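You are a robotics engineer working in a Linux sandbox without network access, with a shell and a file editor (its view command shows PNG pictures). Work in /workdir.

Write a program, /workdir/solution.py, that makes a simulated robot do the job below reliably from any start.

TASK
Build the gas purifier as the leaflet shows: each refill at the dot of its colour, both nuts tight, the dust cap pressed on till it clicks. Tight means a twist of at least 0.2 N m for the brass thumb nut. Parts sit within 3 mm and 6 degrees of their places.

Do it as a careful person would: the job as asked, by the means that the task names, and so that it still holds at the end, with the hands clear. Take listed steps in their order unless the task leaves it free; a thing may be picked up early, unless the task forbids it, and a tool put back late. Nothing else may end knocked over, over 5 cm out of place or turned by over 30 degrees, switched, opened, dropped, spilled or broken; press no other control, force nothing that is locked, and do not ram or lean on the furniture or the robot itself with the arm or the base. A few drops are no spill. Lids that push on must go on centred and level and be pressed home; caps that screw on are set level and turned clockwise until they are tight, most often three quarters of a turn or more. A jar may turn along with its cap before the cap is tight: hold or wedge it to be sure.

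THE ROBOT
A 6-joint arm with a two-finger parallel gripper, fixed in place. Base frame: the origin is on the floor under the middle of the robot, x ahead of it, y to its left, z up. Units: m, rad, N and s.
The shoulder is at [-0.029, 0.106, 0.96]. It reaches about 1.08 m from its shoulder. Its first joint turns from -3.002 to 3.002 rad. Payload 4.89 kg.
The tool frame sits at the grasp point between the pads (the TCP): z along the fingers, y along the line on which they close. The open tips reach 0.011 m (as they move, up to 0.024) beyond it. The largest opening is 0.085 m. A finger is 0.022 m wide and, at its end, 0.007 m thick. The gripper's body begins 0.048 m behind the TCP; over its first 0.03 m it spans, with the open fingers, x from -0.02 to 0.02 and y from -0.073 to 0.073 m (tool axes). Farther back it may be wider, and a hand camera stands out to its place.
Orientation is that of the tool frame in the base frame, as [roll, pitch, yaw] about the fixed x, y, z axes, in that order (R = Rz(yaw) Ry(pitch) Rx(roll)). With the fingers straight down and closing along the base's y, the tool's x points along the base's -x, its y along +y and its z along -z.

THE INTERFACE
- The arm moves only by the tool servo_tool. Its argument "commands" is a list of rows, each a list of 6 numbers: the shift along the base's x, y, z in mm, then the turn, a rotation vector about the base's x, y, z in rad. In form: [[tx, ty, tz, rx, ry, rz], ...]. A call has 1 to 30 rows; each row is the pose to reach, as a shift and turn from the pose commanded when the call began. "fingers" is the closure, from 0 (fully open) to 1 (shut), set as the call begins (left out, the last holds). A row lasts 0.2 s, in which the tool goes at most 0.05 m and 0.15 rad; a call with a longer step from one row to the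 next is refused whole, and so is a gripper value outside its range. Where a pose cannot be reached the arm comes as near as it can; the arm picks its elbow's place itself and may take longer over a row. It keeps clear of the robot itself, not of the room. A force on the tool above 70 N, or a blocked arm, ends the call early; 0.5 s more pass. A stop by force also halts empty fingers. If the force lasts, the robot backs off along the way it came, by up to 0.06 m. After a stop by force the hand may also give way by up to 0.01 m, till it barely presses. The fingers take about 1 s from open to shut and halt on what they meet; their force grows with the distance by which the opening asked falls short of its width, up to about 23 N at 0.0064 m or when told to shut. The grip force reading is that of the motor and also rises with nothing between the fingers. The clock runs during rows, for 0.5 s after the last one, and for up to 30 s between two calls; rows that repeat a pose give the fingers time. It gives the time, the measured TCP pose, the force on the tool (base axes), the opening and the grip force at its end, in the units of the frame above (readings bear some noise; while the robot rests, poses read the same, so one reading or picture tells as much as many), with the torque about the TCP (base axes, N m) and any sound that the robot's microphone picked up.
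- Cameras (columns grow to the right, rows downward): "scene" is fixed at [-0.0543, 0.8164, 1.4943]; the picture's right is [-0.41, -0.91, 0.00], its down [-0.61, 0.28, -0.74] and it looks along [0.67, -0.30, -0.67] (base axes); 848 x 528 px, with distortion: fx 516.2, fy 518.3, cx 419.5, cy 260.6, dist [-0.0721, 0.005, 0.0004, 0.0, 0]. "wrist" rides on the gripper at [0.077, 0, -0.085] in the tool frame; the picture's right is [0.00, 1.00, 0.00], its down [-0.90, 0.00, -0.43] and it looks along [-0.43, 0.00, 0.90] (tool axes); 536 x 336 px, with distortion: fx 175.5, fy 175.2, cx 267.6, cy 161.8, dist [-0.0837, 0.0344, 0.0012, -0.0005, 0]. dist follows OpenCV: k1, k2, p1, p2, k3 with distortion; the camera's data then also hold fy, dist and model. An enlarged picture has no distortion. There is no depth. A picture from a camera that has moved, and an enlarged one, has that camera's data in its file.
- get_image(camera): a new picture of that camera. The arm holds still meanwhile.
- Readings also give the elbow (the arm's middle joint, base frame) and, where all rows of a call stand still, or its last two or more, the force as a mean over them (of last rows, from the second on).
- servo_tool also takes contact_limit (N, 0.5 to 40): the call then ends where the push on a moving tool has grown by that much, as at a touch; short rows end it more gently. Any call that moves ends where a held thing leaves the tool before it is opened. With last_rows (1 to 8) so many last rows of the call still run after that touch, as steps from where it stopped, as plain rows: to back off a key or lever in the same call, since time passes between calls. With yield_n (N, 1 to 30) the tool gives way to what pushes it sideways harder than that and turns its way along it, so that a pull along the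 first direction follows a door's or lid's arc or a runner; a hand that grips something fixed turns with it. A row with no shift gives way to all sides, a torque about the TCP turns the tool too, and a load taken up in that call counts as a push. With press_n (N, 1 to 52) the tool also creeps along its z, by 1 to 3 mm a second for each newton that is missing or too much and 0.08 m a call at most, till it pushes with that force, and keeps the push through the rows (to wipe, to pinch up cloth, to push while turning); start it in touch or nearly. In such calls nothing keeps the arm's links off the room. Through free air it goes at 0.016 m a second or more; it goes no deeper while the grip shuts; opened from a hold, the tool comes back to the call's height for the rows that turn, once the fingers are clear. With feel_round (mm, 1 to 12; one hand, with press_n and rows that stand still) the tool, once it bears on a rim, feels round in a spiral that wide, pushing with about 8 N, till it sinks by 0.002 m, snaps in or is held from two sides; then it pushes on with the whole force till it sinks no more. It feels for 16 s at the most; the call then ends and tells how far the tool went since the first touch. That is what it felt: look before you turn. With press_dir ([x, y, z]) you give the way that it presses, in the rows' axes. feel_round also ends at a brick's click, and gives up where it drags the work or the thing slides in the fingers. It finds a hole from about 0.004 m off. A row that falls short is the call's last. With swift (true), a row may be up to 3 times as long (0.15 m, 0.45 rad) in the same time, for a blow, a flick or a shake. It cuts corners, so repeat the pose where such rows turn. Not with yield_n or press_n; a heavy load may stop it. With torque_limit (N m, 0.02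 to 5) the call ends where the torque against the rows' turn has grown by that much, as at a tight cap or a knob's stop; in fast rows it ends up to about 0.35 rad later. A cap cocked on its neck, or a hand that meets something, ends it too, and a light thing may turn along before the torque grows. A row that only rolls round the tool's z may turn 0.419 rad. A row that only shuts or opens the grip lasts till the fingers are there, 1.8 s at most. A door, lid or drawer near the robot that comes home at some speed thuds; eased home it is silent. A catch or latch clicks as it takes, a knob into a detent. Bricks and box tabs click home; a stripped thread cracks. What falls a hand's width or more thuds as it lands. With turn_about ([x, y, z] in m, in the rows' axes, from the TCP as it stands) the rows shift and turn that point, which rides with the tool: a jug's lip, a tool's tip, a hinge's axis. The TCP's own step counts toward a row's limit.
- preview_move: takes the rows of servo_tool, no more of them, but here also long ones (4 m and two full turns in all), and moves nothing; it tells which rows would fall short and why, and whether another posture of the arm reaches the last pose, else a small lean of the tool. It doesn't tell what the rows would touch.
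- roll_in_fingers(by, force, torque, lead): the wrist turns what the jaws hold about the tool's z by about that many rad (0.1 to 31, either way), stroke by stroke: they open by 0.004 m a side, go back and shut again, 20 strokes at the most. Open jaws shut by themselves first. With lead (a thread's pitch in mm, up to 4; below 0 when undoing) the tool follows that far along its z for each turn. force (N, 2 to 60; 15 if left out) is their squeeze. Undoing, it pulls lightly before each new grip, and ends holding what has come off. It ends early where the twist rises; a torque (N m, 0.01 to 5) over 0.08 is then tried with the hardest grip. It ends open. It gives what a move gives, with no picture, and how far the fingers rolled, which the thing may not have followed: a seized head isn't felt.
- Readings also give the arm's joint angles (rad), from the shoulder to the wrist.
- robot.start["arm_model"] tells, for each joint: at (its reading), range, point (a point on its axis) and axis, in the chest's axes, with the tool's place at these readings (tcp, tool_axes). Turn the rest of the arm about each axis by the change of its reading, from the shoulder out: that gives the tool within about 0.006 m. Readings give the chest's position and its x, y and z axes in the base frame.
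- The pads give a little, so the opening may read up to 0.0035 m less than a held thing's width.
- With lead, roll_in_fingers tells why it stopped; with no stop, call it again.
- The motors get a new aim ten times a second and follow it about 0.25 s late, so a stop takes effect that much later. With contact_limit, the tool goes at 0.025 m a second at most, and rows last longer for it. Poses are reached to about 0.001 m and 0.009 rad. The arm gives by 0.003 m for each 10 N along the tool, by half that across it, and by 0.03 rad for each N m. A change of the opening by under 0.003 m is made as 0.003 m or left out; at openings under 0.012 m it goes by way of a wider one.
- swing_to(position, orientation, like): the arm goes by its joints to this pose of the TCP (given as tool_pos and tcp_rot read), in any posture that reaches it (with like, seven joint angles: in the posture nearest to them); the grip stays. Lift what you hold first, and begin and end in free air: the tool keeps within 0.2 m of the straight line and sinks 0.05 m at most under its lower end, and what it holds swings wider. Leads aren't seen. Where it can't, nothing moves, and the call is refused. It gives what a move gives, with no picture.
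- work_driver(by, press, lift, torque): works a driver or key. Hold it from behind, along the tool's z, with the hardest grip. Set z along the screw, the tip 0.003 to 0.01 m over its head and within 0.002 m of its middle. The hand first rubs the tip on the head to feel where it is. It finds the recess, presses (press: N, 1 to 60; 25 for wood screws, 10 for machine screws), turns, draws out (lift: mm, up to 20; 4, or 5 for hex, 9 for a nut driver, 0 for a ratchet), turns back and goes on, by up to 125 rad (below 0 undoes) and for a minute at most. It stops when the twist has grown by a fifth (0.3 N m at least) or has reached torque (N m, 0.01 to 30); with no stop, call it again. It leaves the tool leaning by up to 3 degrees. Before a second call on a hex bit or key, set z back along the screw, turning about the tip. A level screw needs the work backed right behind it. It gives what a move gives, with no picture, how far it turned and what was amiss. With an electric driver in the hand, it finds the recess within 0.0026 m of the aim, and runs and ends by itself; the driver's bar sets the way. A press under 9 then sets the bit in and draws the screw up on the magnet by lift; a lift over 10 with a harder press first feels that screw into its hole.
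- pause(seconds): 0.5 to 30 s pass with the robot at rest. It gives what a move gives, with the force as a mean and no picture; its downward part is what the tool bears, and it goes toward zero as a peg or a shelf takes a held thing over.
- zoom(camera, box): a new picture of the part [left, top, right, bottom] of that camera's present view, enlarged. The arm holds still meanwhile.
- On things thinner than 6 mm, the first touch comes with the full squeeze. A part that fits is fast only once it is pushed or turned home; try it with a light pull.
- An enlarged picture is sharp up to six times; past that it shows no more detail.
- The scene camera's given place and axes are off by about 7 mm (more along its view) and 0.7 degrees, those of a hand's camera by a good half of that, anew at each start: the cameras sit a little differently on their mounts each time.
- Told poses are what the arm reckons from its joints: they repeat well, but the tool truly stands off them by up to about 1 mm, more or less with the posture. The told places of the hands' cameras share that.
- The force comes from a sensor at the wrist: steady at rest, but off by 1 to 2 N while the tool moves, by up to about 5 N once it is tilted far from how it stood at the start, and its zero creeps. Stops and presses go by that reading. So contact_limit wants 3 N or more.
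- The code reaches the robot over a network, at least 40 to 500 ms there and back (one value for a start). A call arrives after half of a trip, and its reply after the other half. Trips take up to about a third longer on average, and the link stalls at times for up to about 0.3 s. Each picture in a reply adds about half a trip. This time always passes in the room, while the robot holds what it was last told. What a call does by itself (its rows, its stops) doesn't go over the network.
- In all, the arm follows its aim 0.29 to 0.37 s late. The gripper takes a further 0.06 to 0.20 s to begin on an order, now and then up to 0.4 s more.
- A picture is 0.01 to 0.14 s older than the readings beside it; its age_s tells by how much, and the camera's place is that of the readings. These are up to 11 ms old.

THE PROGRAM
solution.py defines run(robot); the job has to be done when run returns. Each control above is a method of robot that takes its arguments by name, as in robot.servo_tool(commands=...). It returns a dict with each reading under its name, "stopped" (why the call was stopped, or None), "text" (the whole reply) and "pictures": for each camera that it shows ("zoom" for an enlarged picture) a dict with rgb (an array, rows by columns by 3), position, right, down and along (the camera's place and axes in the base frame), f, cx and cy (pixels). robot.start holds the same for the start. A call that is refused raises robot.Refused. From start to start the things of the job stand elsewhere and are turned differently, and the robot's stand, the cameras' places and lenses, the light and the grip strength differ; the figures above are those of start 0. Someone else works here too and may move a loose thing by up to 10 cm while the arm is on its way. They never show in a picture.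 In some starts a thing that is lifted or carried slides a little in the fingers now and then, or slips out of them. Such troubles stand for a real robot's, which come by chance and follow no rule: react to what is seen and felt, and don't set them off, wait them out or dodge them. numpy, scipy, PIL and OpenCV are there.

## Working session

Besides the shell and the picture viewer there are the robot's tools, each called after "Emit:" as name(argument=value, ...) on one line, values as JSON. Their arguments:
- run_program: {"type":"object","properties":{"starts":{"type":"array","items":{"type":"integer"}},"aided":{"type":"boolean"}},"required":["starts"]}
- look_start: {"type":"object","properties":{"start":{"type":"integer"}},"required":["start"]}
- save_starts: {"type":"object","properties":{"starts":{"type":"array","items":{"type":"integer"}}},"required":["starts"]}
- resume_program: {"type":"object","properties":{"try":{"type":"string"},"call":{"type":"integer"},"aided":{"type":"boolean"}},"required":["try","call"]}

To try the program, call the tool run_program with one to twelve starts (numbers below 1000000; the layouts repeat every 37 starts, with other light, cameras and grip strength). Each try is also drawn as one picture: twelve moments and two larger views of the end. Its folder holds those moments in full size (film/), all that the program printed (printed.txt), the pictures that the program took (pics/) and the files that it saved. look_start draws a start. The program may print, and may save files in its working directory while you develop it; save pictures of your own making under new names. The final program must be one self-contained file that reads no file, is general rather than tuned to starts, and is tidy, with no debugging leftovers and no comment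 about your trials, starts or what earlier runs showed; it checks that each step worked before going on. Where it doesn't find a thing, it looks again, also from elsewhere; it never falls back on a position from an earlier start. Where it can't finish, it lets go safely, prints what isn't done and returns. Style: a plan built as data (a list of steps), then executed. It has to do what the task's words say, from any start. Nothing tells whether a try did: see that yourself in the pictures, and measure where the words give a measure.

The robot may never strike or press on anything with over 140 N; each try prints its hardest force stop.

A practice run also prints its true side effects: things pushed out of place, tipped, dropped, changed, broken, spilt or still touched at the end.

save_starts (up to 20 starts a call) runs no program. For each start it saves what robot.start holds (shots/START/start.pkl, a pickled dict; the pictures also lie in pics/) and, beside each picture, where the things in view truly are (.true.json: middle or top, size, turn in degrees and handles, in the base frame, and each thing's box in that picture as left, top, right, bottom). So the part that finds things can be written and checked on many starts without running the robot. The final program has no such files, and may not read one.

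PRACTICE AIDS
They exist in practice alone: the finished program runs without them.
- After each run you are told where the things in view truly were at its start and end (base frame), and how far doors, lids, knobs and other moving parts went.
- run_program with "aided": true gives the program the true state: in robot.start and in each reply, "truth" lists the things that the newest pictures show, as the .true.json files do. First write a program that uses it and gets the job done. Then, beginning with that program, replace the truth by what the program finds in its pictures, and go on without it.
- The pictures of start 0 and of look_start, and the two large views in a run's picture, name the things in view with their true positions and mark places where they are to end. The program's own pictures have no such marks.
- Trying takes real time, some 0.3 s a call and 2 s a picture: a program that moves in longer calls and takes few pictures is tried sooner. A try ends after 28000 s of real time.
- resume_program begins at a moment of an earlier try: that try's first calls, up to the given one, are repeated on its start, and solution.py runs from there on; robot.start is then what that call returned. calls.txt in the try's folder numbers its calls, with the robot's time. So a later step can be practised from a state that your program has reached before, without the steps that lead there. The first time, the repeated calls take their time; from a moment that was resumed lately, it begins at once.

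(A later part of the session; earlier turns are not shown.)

```bash
cd /workdir; cat src/20_things.py src/40_views.py src/45_fitting.py
```

```text
# ---------------------------------------------------------------------------------------------
# The things on the bench
# ---------------------------------------------------------------------------------------------

def ramp(value, low, high):
    return np.clip((value - low) / (high - low), 0, 1)


def hue(angle, spread, weakest, strongest=9):
    """A rule that rates a pixel by the angle and the strength of its redness and blueness."""
    def rule(light, red, blue):
        off, strength = np.abs(wrap(np.arctan2(blue, red) - angle * DEG)) / DEG, np.hypot(red, blue)
        return (ramp(off, 1.3 * spread, 0.7 * spread) * ramp(strength, 0.7 * weakest, 1.3 * weakest)
                * ramp(strength, 1.15 * strongest, 0.85 * strongest))
    return rule


BLUE, GREEN, TEAL, RED = hue(122, 22, 0.35), hue(215, 20, 0.33), hue(170, 18, 0.35), hue(-6, 18, 0.35)
BRONZE, BRASS, YELLOW = hue(-45, 28, 0.09, 0.42), hue(-70, 16, 0.36, 0.92), hue(-82, 12, 0.82)


def black_tint(light, red, blue):
    return ramp(light, -0.8, -1.15) * ramp(np.hypot(red, blue - 0.07), 0.25, 0.12)


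def glass_tint(light, red, blue):
    return ramp(-red - 0.55 * blue, 0.025, 0.075) * ramp(np.hypot(red, blue), 0.3, 0.2)


def steel_tint(light, red, blue):
    return ramp(light, -0.8, -0.4) * ramp(blue, 0.015, 0.045) * ramp(np.hypot(red, blue), 0.2, 0.13)




@dataclass(frozen=True)
class Hold:
    """How a part is gripped from above, in mm and degrees."""
    width: float
    pinch: float            # the height on its axis that lies between the pads
    bite: float             # how far the fingertips reach past that
    tilt: float             # how far the hand may lean
    top: float              # the height at which the fingertips feel its top,
    gap: float = 13         # with this opening between them
    give: float = 0         # how much wider it is before it is squeezed


@dataclass(eq=False)
class Kind:
    """A sort of thing. Its frame has the origin under its middle and z upward, as it is built in."""
    name: str
    solids: list
    hold: Hold = None
    tint: object = None
    body: tuple = None      # radius and range of the cylinder that bears the tint, in mm
    skirt: float = 0        # how far the thing goes on below that cylinder, in mm
    drawn: list = None
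    marks: list = ()
    telltales: list = ()    # edges by which its ends are told apart
    holder: list = ()       # what it first sits on, on its board
    channels: np.ndarray = field(default_factory=lambda: np.eye(3) / np.sqrt(3))
    clear: bool = False
    either_end: bool = False
    round: bool = True

    @cached_property
    def corners(self):
        return np.concatenate([solid.corners for solid in self.solids])

    @cached_property
    def middle(self):
        return (self.corners.min(0) + self.corners.max(0)) / 2

    @cached_property
    def extent(self):
        return norm(self.corners - self.middle).max()

    @cached_property
    def height(self):
        return self.corners[:, 2].max()

    @cached_property
    def short(self):
        return self.extent < 25 * MM

    @cached_property
    def axis(self):
        return Z if self.round else X

    @cached_property
    def centre(self):
        """The middle of the tinted body."""
        return self.middle + (np.mean(self.body[1:]) * MM - self.middle @ self.axis) * self.axis

    @cached_property
    def skin(self):
        return np.concatenate([solid.skin(5 * MM) for solid in self.solids])

    def distance(self, points):
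        return np.min([solid.distance(points) for solid in self.solids], 0)

    def edges(self, eye):
        solids = self.solids if self.drawn is None else self.drawn
        return [edge for solid in solids for edge in solid.edges(eye)] + list(self.marks)


@dataclass(eq=False)
class Thing:
    kind: Kind
    pose: np.ndarray
    built_in: bool = False

    @property
    def middle(self):
        return apply(self.pose, self.kind.middle)

    @property
    def corners(self):
        return apply(self.pose, self.kind.corners)

    @property
    def upright(self):
        return (abs(self.pose[2, 2]) if self.kind.either_end else self.pose[2, 2]) > 0.85

    def near_line(self, other, eye):
        ray = unit(other.middle - eye)
        return norm(cross(self.middle - eye, ray)) < self.kind.extent + other.kind.extent


def rim(x, y, z, radius):
    return circle(np.array([x, y, z]) * MM, radius * MM, 40)


PLATE, BOSS_TOP, SPIGOT_TOP, STUD_TOP = 26, 40, 61, 175
COLUMNS, ROW, PORT = (-60, 0, 60), 34, (92, 2)
DOTS = np.array([(x, 0, PLATE) for x in COLUMNS]) * MM
POSTS = [solid for x in (-108, 108)
         for solid in (Tube(6, (PLATE, 146), (x, ROW)), Tube(3, (146, STUD_TOP), (x, ROW)))]
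BOSSES = [solid for x in COLUMNS for solid in (Tube(13.7, (PLATE, BOSS_TOP - 2), (x, ROW)),
                                               Tube(4, (BOSS_TOP - 2, SPIGOT_TOP), (x, ROW)))]
BASE = Kind("base", [Box((-124, 124), (-12, 74), (0, PLATE)), Tube(6, (PLATE, 42), PORT),
                     Box((-141, -124), (24, 38), (5, 19)), *POSTS, *BOSSES],
            drawn=[], marks=[rim(x, 0, PLATE, 6.75) for x in COLUMNS], round=False)

CAP = Kind("dust cap", [Tube(7.5, (0, 15))], Hold(15, 10, 5, 15, 15, 0), YELLOW, (7.5, 0, 16),
           telltales=[rim(0, 0, 11.3, 7.55)], holder=[Tube(2.5, (0, 8))])
RING = Kind("seal ring", [Tube(20, (0, 5), bore=14.5)], Hold(18.5, 2.5, 2.3, 0, 5, give=21), RED, (20, 0, 5),
            holder=[Tube(17, (-7, 0)), Tube(13.5, (0, 4))], either_end=True)
FRIT = Kind("frit", [Tube(12.4, (0, 9), bore=4.2)], Hold(24.5, 5, 3.5, 5, 9), BRONZE, (12.4, 0, 9),
            drawn=[Tube(12.4, (0.8, 8.2), bore=4.2)], holder=[Tube(7, (-6, 0)), Tube(3, (0, 5))], either_end=True)
REFILLS = [Kind(f"{colour} refill", [Tube(12, (0, 69)), Tube(10, (69, 72))], Hold(24, 58, 12, 15, 72),
                tint, (12, 14, 72), 14,
                drawn=[Tube(12, (0, 14)), Tube(12, (14, 68.7))], marks=[rim(0, 0, 72, 10), rim(0, 0, 0, 4.6)])
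           for colour, tint in (("blue", BLUE), ("green", GREEN), ("black", black_tint))]
SLEEVE = Kind("sleeve", [Tube(18, (0, 102.5), bore=15)], Hold(35.5, 88, 12, 15, 102, 28), glass_tint, (18, 0, 102.5),
              drawn=[Tube(18, (0.8, 101.7), bore=15.3)], channels=np.array([(0.4, 0.4, 0.4), (-2.2, 3.4, -1.2)]).T,
              clear=True, either_end=True)
HEAD = Kind("sleeve head", [Tube(14, (0, 8)), Tube(18, (8, 20)), Tube(2, (20, 28))], Hold(35.5, 14, 4, 5, 20),
            steel_tint, (18, 8, 20), 3, drawn=[Tube(18, (8, 20))],
            telltales=[rim(0, 0, 20, 3.7), rim(0, 0, 2.7, 14.3), rim(0, 0, 5.3, 14.3)], holder=[Tube(16, (0, 3))])
BAR = Kind("clamp bar", [Box((-122, 122), (-16, 16), (0, 12))], Hold(32, 6, 4, 0, 12), TEAL, (16, -122, 122),
           marks=[rim(x, 0, 12, 3.25 if abs(x) > 100 else 4.6) for x in (-108, *COLUMNS, 108)], round=False)
NUT = Kind("thumb nut", [Tube(6.7, (0, 4)), Tube(13.5, (4, 14), bore=3.4)], Hold(26.8, 9, 4, 0, 14),
           BRASS, (13.5, 4, 14), drawn=[Tube(13.45, (4.4, 13.9), bore=3.4)],
           telltales=[rim(0, 0, -0.5, 7), rim(0, 0, 4, 7.2)], holder=[Tube(2.5, (0, 8))])

# ---------------------------------------------------------------------------------------------
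# Pictures
# ---------------------------------------------------------------------------------------------

def camera_pose(picture):
    return frame(picture["position"], np.stack([picture[k] for k in ("right", "down", "along")], 1))


def pick_pixels(image, pixels):
    flat = np.ascontiguousarray(pixels.reshape(-1, 2), np.float32)
    rows = -(-len(flat) // 256)
    grid = np.resize(flat, (rows, 256, 2))
    values = cv2.remap(image, grid, None, cv2.INTER_LINEAR, borderMode=cv2.BORDER_REPLICATE)
    return values.reshape(rows * 256, -1)[:len(flat)].reshape(*pixels.shape[:-1], *image.shape[2:])


class View:
    """A picture without distortion, with the robot's pose at that time."""

    def __init__(self, camera, picture, tool, opening):
        self.camera, self.rgb, self.tool = camera, picture["rgb"], tool
        self.told, self.f = camera_pose(picture), picture["f"]
        if camera.name == "wrist":      # its place is taken from the tool's, by which the arm is steered
            self.told[:3, 3] = tool[:3, 3] - self.told[:3, :3] @ inverse(camera.mount)[:3, 3]
        self.centre = np.array([picture["cx"], picture["cy"]])
        self.size = np.array(self.rgb.shape[1::-1])
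        self.hand = hand_solids(round(opening / MM))
        self.tints = {}

    @property
    def pose(self):
        return self.told @ self.camera.pose

    @property
    def eye(self):
        return self.pose[:3, 3]

    def project(self, points):
        local = apply(inverse(self.pose), points)
        return self.centre + self.f * local[..., :2] / np.maximum(local[..., 2:], 1e-3)

    def rays(self, pixels):
        flat = (pixels - self.centre) / self.f
        return np.concatenate([flat, np.ones_like(flat[..., :1])], -1) @ self.pose[:3, :3].T

    def inside(self, pixels, border=1):
        return ((pixels >= border) & (pixels < self.size - 1 - border)).all(-1)

    def scale(self, point):
        """Pixels for each metre at that point."""
        return self.f / max(apply(inverse(self.pose), point)[2], 0.05)

    @cached_property
    def logs(self):
        return np.log(cv2.GaussianBlur(self.rgb.astype(np.float32), (0, 0), 0.8) + 12)

    @cached_property
    def colours(self):
        """Lightness, redness and blueness, as logarithms and against the bench top."""
        red, green, blue = cv2.split(self.logs - self.camera.white.astype(np.float32))
        return green, red - green, blue - green

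    def tint(self, rule):
        if rule not in self.tints:
            self.tints[rule] = rule(*self.colours).astype(np.float16)
        return self.tints[rule].astype(np.float32)

    @cached_property
    def clear(self):
        """1 where the fingers do not hide the bench."""
        mask = np.ones(self.rgb.shape[:2], np.uint8)
        for solid in self.hand[:FINGERS_AND_PALM]:
            corners = apply(self.tool, solid.corners)
            corners = corners[apply(inverse(self.pose), corners)[:, 2] > 5 * MM]
            if len(corners) > 2:
                hull = cv2.convexHull(np.clip(self.project(corners), -9999, 9999).astype(np.int32))
                cv2.fillConvexPoly(mask, hull, 0)
        return cv2.erode(mask, np.ones((9, 9), np.uint8))

    def shows(self, pixels):
        column, row = np.moveaxis(np.clip(pixels, 0, self.size - 1).astype(int), -1, 0)
        return self.inside(pixels) & (self.clear[row, column] > 0)


class Camera:
    """One of the two cameras. Its pose is how it truly sits against the place that it is told at."""

    def __init__(self, arm, name):
        self.arm, self.name, self.lens = arm, name, arm.robot.start["pictures"][name]
        self.mount, self.size = camera_pose(self.lens), np.array(self.lens["rgb"].shape[1::-1])
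        if name == "wrist":
            self.mount = inverse(arm.tool) @ self.mount
        self.pose = np.eye(4)
        self.balance(self.lens["rgb"])

    def balance(self, *pictures):
        """Takes the bright part of these pictures, which is the bench top, for white."""
        pixels = np.concatenate([rgb[::3, ::3].reshape(-1, 3) for rgb in pictures])
        self.white = np.log(np.median(pixels[pixels[:, 1] >= np.percentile(pixels[:, 1], 70)], 0) + 12.0)

    def shoot(self, points):
        """An enlarged picture that takes in the points."""
        told = self.arm.tool @ self.mount if self.name == "wrist" else self.mount
        local = apply(inverse(told @ self.pose), points)
        flat = local[:, :2] / np.maximum(local[:, 2:], 0.3 * norm(local)[:, None])
        square = np.minimum((flat ** 2).sum(1, keepdims=True), 2)
        flat *= 1 + self.lens["dist"][0] * square + self.lens["dist"][1] * square ** 2
        pixels = np.clip(flat * self.lens["f"] + [self.lens["cx"], self.lens["cy"]], 0, self.size)
        low, high = pixels.min(0), pixels.max(0)
        return self.crop((low + high) / 2 / self.size, ((high - low) / self.size).max())

    def crop(self, middle, share):
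        """An enlarged picture of that share of the field's width."""
        half = self.size * np.clip(share, 1 / 6, 0.98) / 2
        middle = np.clip(middle * self.size, half, self.size - half)
        box = np.rint(np.r_[middle - half, middle + half]).astype(int).tolist()
        return View(self, self.arm.robot.zoom(camera=self.name, box=box)["pictures"]["zoom"],
                    self.arm.tool, self.arm.opening)

    def tool_for(self, eye, side, tilt):
        """The tool's pose with the hand's camera at the eye and on that side, the fingers tilted away from it."""
        axes = axes_from(heading(side), -np.sin(tilt) * heading(side) - np.cos(tilt) * Z)
        return frame(eye - axes @ self.mount[:3, 3], axes)

# ---------------------------------------------------------------------------------------------
# Fitting a thing's edges to pictures
# ---------------------------------------------------------------------------------------------

@dataclass
class Edges:
    """Points on a thing's edges, and where a picture shows them."""
    view: View
    thing: Thing
    points: np.ndarray
    normals: np.ndarray
    pixels: np.ndarray
    weights: np.ndarray

    def misses(self):
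        shown = self.view.project(apply(self.thing.pose, self.points))
        return ((shown - self.pixels) * self.normals).sum(1)


def open_edges(view, thing, others):
    """The points and tangents of the thing's edges that nothing hides in this view."""
    eye = apply(inverse(thing.pose), view.eye)
    points, tangents = (np.concatenate(part) for part in zip(*thing.kind.edges(eye)))
    keep = view.inside(view.project(apply(thing.pose, points)), 4)
    blockers = [(thing.pose, thing.kind.solids, -0.15 * MM),
                (view.tool, view.hand[:FINGERS_AND_PALM], 1.5 * MM)]
    blockers += [(other.pose, other.kind.solids, 0.3 * MM) for other in others
                 if other is not thing and not other.kind.clear and other.near_line(thing, view.eye)]
    for pose, solids, margin in blockers:
        local, local_eye = apply(inverse(pose) @ thing.pose, points), apply(inverse(pose), view.eye)
        for solid in solids:
            keep &= ~solid.blocks(local, local_eye, margin)
    return points[keep], tangents[keep]


def find_edges(view, thing, reach, others=()):
    """Looks across each edge of the thing, as far as the reach, for the step in the picture."""
    points, tangents = open_edges(view, thing, others)
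    if len(points) < 4:
        return None
    pixels = view.project(apply(thing.pose, points))
    along = unit(view.project(apply(thing.pose, points + 0.1 * MM * tangents)) - pixels)
    normals = along[:, ::-1] * [1, -1]
    span = int(np.clip(reach * view.scale(thing.middle), 2, 40))
    steps = np.arange(-span - 2, span + 3.0)
    grid = (pixels[:, None, None] + steps[:, None, None] * normals[:, None, None]
            + np.arange(-3, 3.1, 1.5)[:, None] * along[:, None, None])
    profile = pick_pixels(view.logs, grid).mean(2) @ thing.kind.channels
    slope = norm(profile[:, 2:] - profile[:, :-2])
    inner, offsets = slope[:, 1:-1], steps[2:-2]
    peaks = (inner >= slope[:, :-2]) & (inner >= slope[:, 2:])
    best = np.argmax(peaks * np.minimum(inner, 0.25) * np.exp(-(offsets / span) ** 2), 1)
    row = np.arange(len(best))
    before, top, after = (slope[row, best + k] for k in range(3))
    offset = offsets[best] + np.clip((after - before) / (2 * (2 * top - before - after) + 1e-9), -1, 1)
    return Edges(view, thing, points, normals, pixels + offset[:, None] * normals,
                 peaks[row, best] * ramp(top, 0.02, 0.12))


@dataclass
class Freedom:
    """How a pose may change in a fit: the spread of three shifts and of three turns about a point."""
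    owner: object
    spread: tuple
    about: np.ndarray
    shift_axes: np.ndarray = field(default_factory=lambda: np.eye(3))
    turn_axes: np.ndarray = field(default_factory=lambda: np.eye(3))

    def __post_init__(self):
        self.first, self.free = self.owner.pose, np.flatnonzero(self.spread)

    def set(self, values):
        change = np.zeros(6)
        change[self.free] = values * np.take(self.spread, self.free)
        self.owner.pose = shifted(turned(self.first, turn(self.turn_axes @ change[3:]), self.about),
                                  self.shift_axes @ change[:3])


def solve(misses, freedoms, values, weigh, rounds=3):
    """Weighted least squares over the freedoms; their spreads hold what the data leave open."""
    cuts = np.cumsum([len(freedom.free) for freedom in freedoms])[:-1]

    def at(trial):
        for freedom, part in zip(freedoms, np.split(trial, cuts)):
            freedom.set(part)
        return misses()

    for _ in range(rounds):
        miss = at(values)
        slopes = np.stack([(at(values + step) - miss) / 1e-3 for step in 1e-3 * np.eye(len(values))], 1)
        weighted = slopes.T * weigh(miss)
        values = values - np.linalg.solve(weighted @ slopes + np.eye(len(values)), weighted @ miss + values)
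    at(values)
    return values


def fit(views, things, freedoms, reach, others=()):
    """Lays the things' edges on the pictures; returns the share of them that the pictures bear out."""
    values = np.zeros(sum(len(freedom.free) for freedom in freedoms))
    share = 0.0
    for span in (reach, reach, max(reach / 2, 0.8 * MM), max(reach / 4, 0.7 * MM), 0.6 * MM):
        found = [find_edges(view, thing, span, others) for view in views for thing in things]
        found = [edges for edges in found if edges]
        if not found:
            return 0.0
        weights = np.concatenate([edges.weights for edges in found])
        scales = np.concatenate([np.full(len(e.weights), e.view.scale(e.thing.middle)) for e in found])
        loose = np.maximum(0.4 * span * scales, 0.7)

        def misses():
            return np.concatenate([edges.misses() for edges in found])

        values = solve(misses, freedoms, values,
                       lambda miss: 0.3 * weights / (1 + (miss / loose) ** 2) ** 2 / loose ** 2)
        share = float(np.mean(weights * (np.abs(misses()) < np.maximum(0.35 * MM * scales, 1.0))))
    return share
```

```bash
cd /workdir; cat src/70_handler.py; cat off.py
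```

```text
# ---------------------------------------------------------------------------------------------
# Taking parts up and setting them down
# ---------------------------------------------------------------------------------------------

PERCH = 15.5 * MM           # how high over the bench top a ring lies on its holder


class Handler(Scout):
    """Takes loose parts up, keeps track of them in the fingers, and sets them down."""

    def __init__(self, robot):
        super().__init__(robot)
        self.first_grip = self.taken_from = None

    def touch_down(self, tool, force=4, pace=2.5 * MM):
        """Moves toward the pose till something resists; returns how far short of it the hand has stayed."""
        stopped = self.arm.move(tool, shift=pace, contact_limit=force)
        if stopped and "left the tool" in stopped:
            raise Trouble(stopped)
        return norm((tool - self.arm.tool)[:3, 3]) if stopped else 0.0

    def back_off(self, distance=45 * MM):
        self.arm.move(self.arm.tool @ frame(-distance * Z), shift=15 * MM)

    def hover(self, part, tool, opening):
        """Brings the open fingers before that pose and looks at the part; returns the change in the part's pose."""
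        kind = part.kind
        depth = min(fingertip(opening) - apply(inverse(tool), part.corners)[:, 2].min(), 30 * MM)
        self.travel(tool @ frame(-(depth + 20 * MM) * Z), opening)
        view, seen = self.wrist.shoot(padded(part.corners, 10 * MM)), Thing(kind, part.pose)
        swivel = 0 if kind.round and abs(part.pose[2, 2]) > 0.99 else 0.03
        freedom = Freedom(seen, (3 * MM, 3 * MM, 0.5 * MM, 0, 0, swivel), seen.middle)
        share = fit([view], [seen], [freedom], 3 * MM, [thing for thing in self.bench.things if thing is not part])
        log("hover", share, rate(seen, [view]), (seen.middle - part.middle) / MM, view=view, things=[seen])
        if share < 0.3 or rate(seen, [view]) < 0.2:
            raise Trouble(f"the {kind.name} is not where it was seen")
        change, part.pose = seen.pose @ inverse(part.pose), seen.pose
        self.go(change @ tool @ frame(-(depth + 3 * MM) * Z), rest=0)
        return change

    def reach_round(self, part, taken, grip):
        """Lowers the open fingers round the part. A ring is so thin that they feel for what it lies on."""
        kind, tool = part.kind, taken @ grip
        if kind is RING:
            short = self.touch_down(shifted(tool, -8 * MM * Z), 3)
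            leeway, rise = 6.8 * MM + part.middle[2] - apply(taken, kind.middle)[2], 1.5 * MM
        else:
            short = self.touch_down(tool, 4, 4 * MM)
            leeway, rise = 4 * MM, fingertip(kind.hold.width * MM) - fingertip(open_width(kind))
        log("down", short / MM)
        if short > leeway:
            raise Trouble(f"the fingers met something on their way to the {kind.name}")
        if short:       # the fingertips reach farther as they shut
            self.arm.move(shifted(self.arm.tool, rise * Z))

    def pick(self, part, carry):
        kind = part.kind
        taken = self.hover(part, carry.taken @ carry.grip, open_width(kind)) @ carry.taken
        self.bench.failed.append(taken @ carry.grip)
        self.reach_round(part, taken, carry.grip)
        self.arm.set_fingers(0)
        log("grip", self.arm.opening / MM, self.arm.reply["grasp_force"], self.arm.force)
        if kind is RING and 36 * MM < self.arm.opening < 42 * MM:
            self.unhook(part, taken)
        if abs(self.arm.opening / MM - kind.hold.width) > (2.2 if kind.round else 3):
            self.arm.set_fingers(open_width(kind))
            raise Trouble(f"the fingers did not close on the {kind.name}")
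        self.bench.failed.pop()
        if kind is not RING:
            self.bench.add_holder(part)
        self.take_hold(part, taken)
        self.go(shifted(self.arm.tool, 20 * MM * Z), shift=8 * MM, rest=0)
        if not self.holding():
            raise Trouble(f"the {kind.name} has not come up")

    def unhook(self, ring, pose):
        """Takes a ring by its hoop, too lightly to hold what fills its bore, so that it can be put aside."""
        width = self.arm.opening
        self.arm.set_fingers(open_width(RING))
        self.arm.set_fingers(width - 1.5 * MM)
        log("unhook", self.arm.opening / MM, self.arm.reply["grasp_force"])
        self.take_hold(ring, pose)
        raise Trouble("the seal ring is hooked on something")

    def take_hold(self, part, pose):
        """Notes the grip; the shutting pads have set the part square between them."""
        local = Thing(part.kind, inverse(self.arm.tool) @ pose)
        axis = local.pose[:3, :3] @ part.kind.axis
        local.pose = shifted(turned(local.pose, swing(axis, unit(axis * [1, 0, 1])), local.middle), -local.middle * Y)
        self.load, self.taken_from = part, pose
        self.grip = self.first_grip = inverse(local.pose)

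    def on_holder(self, part):
        """Whether it is a ring that sits on its holder, whose lip fills its bore."""
        return (part.kind is RING and abs(part.pose[2, 2]) > np.cos(5 * DEG)
                and abs(part.corners[:, 2].min() - self.bench.top - PERCH) < 4 * MM)

    def unseat(self, ring):
        """Tips a ring up on its holder's lip and pushes it off onto the board; tells whether there was room."""
        bench, opening, grip = self.bench, open_width(RING), top_grip(RING, higher=-4)
        around = bench.obstacles(ring)
        bench.add_holder(ring)
        obstacles = bench.obstacles(ring)
        standing = KDTree(obstacles.data[obstacles.data[:, 2] > bench.top + BOARD])

        def awkwardness(tool):
            """The cost of pushing the ring along the tool's -y, and of taking it up there."""
            spot = ring.middle - 40 * MM * tool[:3, 1] - 7 * MM * Z
            there = shifted(tool, spot - ring.middle + 4 * MM * Z)
            room = max(bench.room(turned(there, turn(angle * DEG * Z), spot), opening, obstacles)
                       for angle in (65, 90, 115))
            return (min(bench.strain(shifted(tool, 4 * MM * Z - 46 * MM * tool[:3, 1]), opening, around, 0.1), 40) / 3
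                    + 10 * (1 - max(room, 0) / AMPLE) ** 2 + 500 * max(22 * MM - standing.query(spot)[0], 0)
                    + max(215 - np.sum(norm(bench.boards - spot) < 50 * MM), 0) / 7)

        pose, _ = bench.easiest(ring, spins(RING, ring.pose), grip, obstacles, liking=awkwardness)
        if pose is None:
            return False
        pose = self.hover(ring, pose @ grip, opening) @ pose
        tool = pose @ grip
        high = tool[:3, 1]
        self.touch_down(tool, 5, 6 * MM)
        self.arm.set_fingers(36 * MM)
        tipped = turned(self.arm.tool, turn(10 * DEG * cross(high, Z)), ring.middle - 17 * MM * high)
        self.arm.move(shifted(tipped, -1 * MM * high), shifted(tipped, -6.5 * MM * high), shift=3 * MM)
        self.arm.set_fingers(opening)
        over = frame(ring.middle + (3.3 * MM + fingertip(opening)) * Z, tool[:3, :3])
        self.arm.move(shifted(over, -3 * MM * high))
        self.arm.move(shifted(over, -46 * MM * high), shift=22 * MM)
        self.go(shifted(self.arm.tool, 30 * MM * Z))
        ring.pose = shifted(ring.pose, -36 * MM * high - 7 * MM * Z)
        return True

    def shove(self, part):
        """Pushes a short part along or over with the shut fingers; tells whether there was a way to."""
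        found = part.kind.short and self.bench.best_shove(part)
        if not found:
            return False
        tool, stroke = found
        tool = self.hover(part, tool, 0) @ tool
        short = self.touch_down(shifted(tool, -3 * MM * Z), 3)
        log("shoving", short / MM, stroke / MM)
        if short > 7 * MM:
            raise Trouble(f"the fingers met something beside the {part.kind.name}")
        tool = shifted(tool, max(short - 1.5 * MM, 0) * Z)
        self.arm.move(tool)
        self.arm.move(shifted(tool, stroke), shift=4 * MM, contact_limit=4)
        part.pose = shifted(part.pose, (self.arm.tool - tool)[:3, 3] - 7 * MM * unit(stroke))
        self.bench.failed.clear()
        log("shoved", (self.arm.tool - tool)[:3, 3] / MM, self.arm.force)
        self.go(shifted(self.arm.tool, 40 * MM * Z - 5 * MM * unit(stroke)))
        return True

    def restage(self, part):
        """Moves a part to a bare spot, upright if it can be; tells whether there was a way to."""
        carry = self.bench.way_round(part)
        log("stage", carry and (carry.cost, round(np.arctan2(carry.grip[0, 2], -carry.grip[2, 2]) / DEG), [round(angle_between(-Z, (p @ carry.grip)[:3, 2]) / DEG) for p in (carry.taken, carry.left)], carry.left[2, 2], np.round(carry.left[:3, 3] / MM), apply(inverse(carry.grip), part.kind.centre) / MM))
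        if carry:
            self.pick(part, carry)
            self.set_down(carry.left)
        return bool(carry)

    def make_room(self, part):
        """Moves the loose part that stands most in the way of this one; tells whether there was any."""
        def gap(other):
            return other.kind.distance(apply(inverse(other.pose), part.middle + np.outer([0, 0.03, 0.06], Z))).min()

        others = [other for other in self.bench.things if other is not part and not other.built_in
                  and other.kind is not RING and gap(other) < 70 * MM]
        for other in sorted(others, key=gap)[:2]:
            other = self.seek(other)
            moved = other and self.restage(other)
            self.bench.put_first(part)
            if moved:
                return True
        return False

    def holding(self):
        return bool(self.load) and self.arm.opening > (self.load.kind.hold.width - 4) * MM

    def measure_load(self):
        """Finds how the part sits in the fingers, where it may have slid or swung; tells whether it is seen."""
        if not self.holding():
            raise Trouble(f"the {self.load.kind.name} has slipped out")
        kind, tool = self.load.kind, self.arm.tool
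        if kind is RING:        # it need only drop round the spigot
            return True
        taken, axes = Thing(kind, tool @ inverse(self.first_grip)), tool[:3, :3]
        most = kind.hold.top - kind.hold.pinch + kind.hold.bite - 1      # mm that it can slide and not fall
        view = self.wrist.shoot(padded(np.r_[taken.corners, taken.corners - most * MM * Z], 5 * MM))
        pads = apply(tool, (fingertip(self.arm.opening) - 5 * MM) * Z)

        def attempt(slide, angle):
            part = Thing(kind, shifted(turned(taken.pose, turn(angle * axes[:, 1]), pads), -slide * Z))
            shifts = (0.7 * MM, 0.7 * MM, 2 * MM) if slide else (1.5 * MM, 0.7 * MM, 0.5 * MM)
            turns = (0.005, 0.04 if angle else 0.01, 0.005)
            share = fit([view], [part], [Freedom(part, shifts + turns, pads, axes, axes)], 2 * MM)
            return share - 0.03 * bool(slide) - 3 * slide - 0.4 * abs(angle), part.pose

        tries = [attempt(slide * MM, 0) for slide in np.arange(0, most, 3)]
        if max(share for share, _ in tries) < 0.6:
            tries += [attempt(slide * MM, angle * DEG)
                      for slide in np.arange(0, most, 4) for angle in (5, -5, 10, -10, 17, -17)]
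        share, pose = max(tries, key=lambda pair: pair[0])
        log("load", share, np.array([t[0] for t in tries[:9]]), (Thing(kind, pose).middle - taken.middle) @ axes / MM, turn_vector(pose[:3, :3] @ taken.pose[:3, :3].T) @ axes / DEG, self.arm.opening / MM, view=view, things=[Thing(kind, pose)])
        if share > 0.25:
            self.grip = inverse(pose) @ tool
        return share > 0.25

    def let_go(self):
        part, self.load = self.load, None
        part.pose = self.arm.tool @ inverse(self.grip)
        self.arm.set_fingers(open_width(part.kind))
        self.back_off()
        self.bench.put_first(part)
        return part

    def set_down(self, place):
        """Leaves the held part in that pose, lowering it till it touches."""
        self.travel(shifted(place, 30 * MM * Z) @ self.grip)
        self.measure_load()
        self.go(shifted(place, 12 * MM * Z) @ self.grip, shift=10 * MM)
        self.touch_down(shifted(place, -(FALL + 20 * MM) * Z) @ self.grip, 3)
        log("set", (self.arm.tool - place @ self.grip)[2, 3] / MM)
        self.let_go()

    def put_aside(self):
        """Sets the held part down on a bare spot, or where it was taken from, or else right below."""
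        part, bench = self.load, self.bench
        self.go(shifted(self.arm.tool, 40 * MM * Z), shift=10 * MM)
        obstacles = bench.obstacles(part)
        for places in bench.free_places(part), [self.taken_from], bench.free_places(part, 90):
            place, _ = bench.easiest(part, places, self.grip, obstacles)
            if place is not None:
                return self.set_down(place)
        self.touch_down(shifted(self.arm.tool, (bench.top - self.arm.tool[2, 3]) * Z), 3, 5 * MM)
        self.let_go()

    def empty_hand(self):
        """Leaves the hand empty, open and drawn back; tells whether a part has fallen from it."""
        for _ in range(3):
            if self.holding():
                with suppress(Trouble, self.robot.Refused):
                    self.put_aside()
        fallen, self.load = self.load is not None, None
        with suppress(self.robot.Refused):
            self.arm.set_fingers(min(self.arm.opening + 2 * PLAY, FULL_OPENING))
            self.back_off()
        return fallen
import glob,pickle,sys,time,json
for f in sorted(glob.glob('/workdir/src/[1-8]*.py')): exec(compile(open(f).read(),f,'exec'))
from mont import mont
log=lambda *a,**k:None
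class FakeRobot:
    def __init__(s,start): s.start=start
class Run:
    def __init__(s,d):
        d=glob.glob(f'/workdir/runs/{d}')[0] if not d.startswith('/') else d
        s.d=d; s.n=int(d.split('start')[1]); s.D=D=pickle.load(open(d+'/log.pkl','rb')); s.arm=Arm(FakeRobot(D['start']))
        s.C={k:Camera(s.arm,k) for k in ('wrist','scene')}; s.W=s.C['wrist']; s.files=sorted(glob.glob(d+'/pics/*_zoom.png'),key=lambda f:int(f.split('/')[-1].split('_')[0])); s.log=D['log']; s.cache={}; s.files=s.files[len(s.files)-len(D['views']):]
        for e in s.log:
            if e['tag']=='cal': s.W.pose=e['cam']; s.base=Thing(BASE,e['things'][0][1])
        first=[e for e in s.log if e['tag']=='first']
        if first: s.W.balance(s.view(first[0]['view']).rgb)
        if 'white' in D: s.W.white=D['white']
    def view(s,k):
        if k not in s.cache:
            e=s.D['views'][k]; s.cache[k]=View(s.C[e['name']],dict(e,rgb=cv2.imread(s.files[k])[...,::-1].copy()),e['tool'],e['opening'])
        return s.cache[k]
    def views(s,*tags): return [s.view(e['view']) for e in s.log if e['tag'] in tags]
    @property
    def truth(s):
        J=json.load(open(glob.glob(f'/workdir/shots/{s.n%37}/**/*scene.true.json',recursive=True)[0])); return J if isinstance(J,list) else J['things']
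    @property
    def zone(s):
        c=s.base.middle; c[2]=s.base.pose[2,3]; out=unit((c-s.arm.linkage.root)*[1,1,0]); return frame(c,axes_from(np.cross(out,Z),Z))
def kind_of(name): return next(k for k in globals().values() if isinstance(k,Kind) and k.name==name) if 'refill' not in name else next(k for k in REFILLS if k.name==name)
def draw(view,things,k=1,others=()):
    im=cv2.resize(view.rgb[...,::-1],None,fx=k,fy=k,interpolation=cv2.INTER_CUBIC).copy()
    for t in things:
        p,_=open_edges(view,t,others)
        for u in view.project(apply(t.pose,p)): cv2.circle(im,tuple(np.rint((u+.5)*k-.5).astype(int).tolist()),0 if k<2 else 1,(255,0,255),-1)
    return im
class Old(Run):
    def __init__(s,d):
        s.d=d; s.n=int(d.split('start')[1]); D=pickle.load(open(d+'/log.pkl','rb')); s.arm=Arm(FakeRobot(pickle.load(open(f'shots/{s.n}/start.pkl','rb'))))
        s.C={k:Camera(s.arm,k) for k in ('wrist','scene')}; s.W=s.C['wrist']; s.files=sorted(glob.glob(d+'/pics/*_zoom.png')); s.cache={}
        s.D=dict(views=D['log']); s.log=[dict(tag={'survey':'near'}.get(e['tag'],e['tag']),view=k) for k,e in enumerate(D['log'])]
        s.W.pose,_,bp=pickle.load(open('v/cal.pkl','rb'))[d.replace('/workdir/','')]; s.base=Thing(BASE,shifted(bp,-.001*Z)); s.W.balance(*[v.rgb for v in s.views('near')])
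OLD=sorted(glob.glob('runs/00[78]_*'),key=lambda d:int(d.split('start')[1]))
def runs(*pats):
    for p in pats:
        for d in (OLD if p=='old' else sorted(glob.glob('/workdir/runs/'+p))):
            R=Old(d) if '/007_' in d or '/008_' in d else Run(d)
            R.W.balance(*[v.rgb for v in R.views('near','far')]); yield R
def patch(view,things,size=.12,px=240,others=()):
    c=view.project(things[0].middle); k=px/(size*view.scale(things[0].middle)); A=np.array([[k,0,px/2-k*c[0]],[0,k,px/2-k*c[1]]])
    im=cv2.warpAffine(view.rgb[...,::-1],A,(px,px),flags=cv2.INTER_CUBIC)
    for t in things:
        p,_=open_edges(view,t,others)
        for u in view.project(apply(t.pose,p)): cv2.circle(im,tuple(np.rint((u-c)*k+px/2).astype(int).tolist()),0,(255,0,255),-1)
    return im
def load_ck(run,k):
    import base64
    g=globals(); 
    if 'restore' not in g:
        g.setdefault('log',lambda *a,**k:None); exec(open('/workdir/src/dev_ckpt.py').read(),g)
    f=glob.glob(f'/workdir/runs/{run}/ck{k:02d}_*')[0]
    class R0: Refused=Exception
    return restore(R0(),base64.b64encode(open(f,'rb').read()))[0]
class Bare:
    """a tidy try: views rebuilt from pics"""
    def __init__(s,d,opening=85*MM):
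        s.d=d=glob.glob(f'/workdir/runs/{d}')[0]; s.n=int(d.split('start')[1])
        st=pickle.load(open(f'/workdir/shots/{s.n}/start.pkl','rb')); s.arm=Arm(FakeRobot(st)); s.W=Camera(s.arm,'wrist'); s.start=st
        s.files=sorted(glob.glob(d+'/pics/*_zoom.png'),key=lambda f:int(f.split('/')[-1].split('_')[0])); s.calls=[int(f.split('/')[-1].split('_')[0]) for f in s.files]
        s.J=[json.load(open(f[:-3]+'json')) for f in s.files]; s.cache={}; s.opening=opening
    def view(s,k):
        if k not in s.cache:
            e=s.J[k]; s.cache[k]=View(s.W,dict(e,rgb=cv2.imread(s.files[k])[...,::-1].copy()),camera_pose(e)@inverse(s.W.mount),s.opening)
        return s.cache[k]
    def sweeps(s):
        z=[abs(e['position'][2]-.75-SWEEP_HEIGHT)<.02 and e['f']<400 for e in s.J]
        out=[];k=0
        while k<len(z):
            if all(z[k:k+5]) and sum(z[k:k+14])>=12 and k+14<=len(z): out.append(k); k+=14
            else: k+=1
        return out
```

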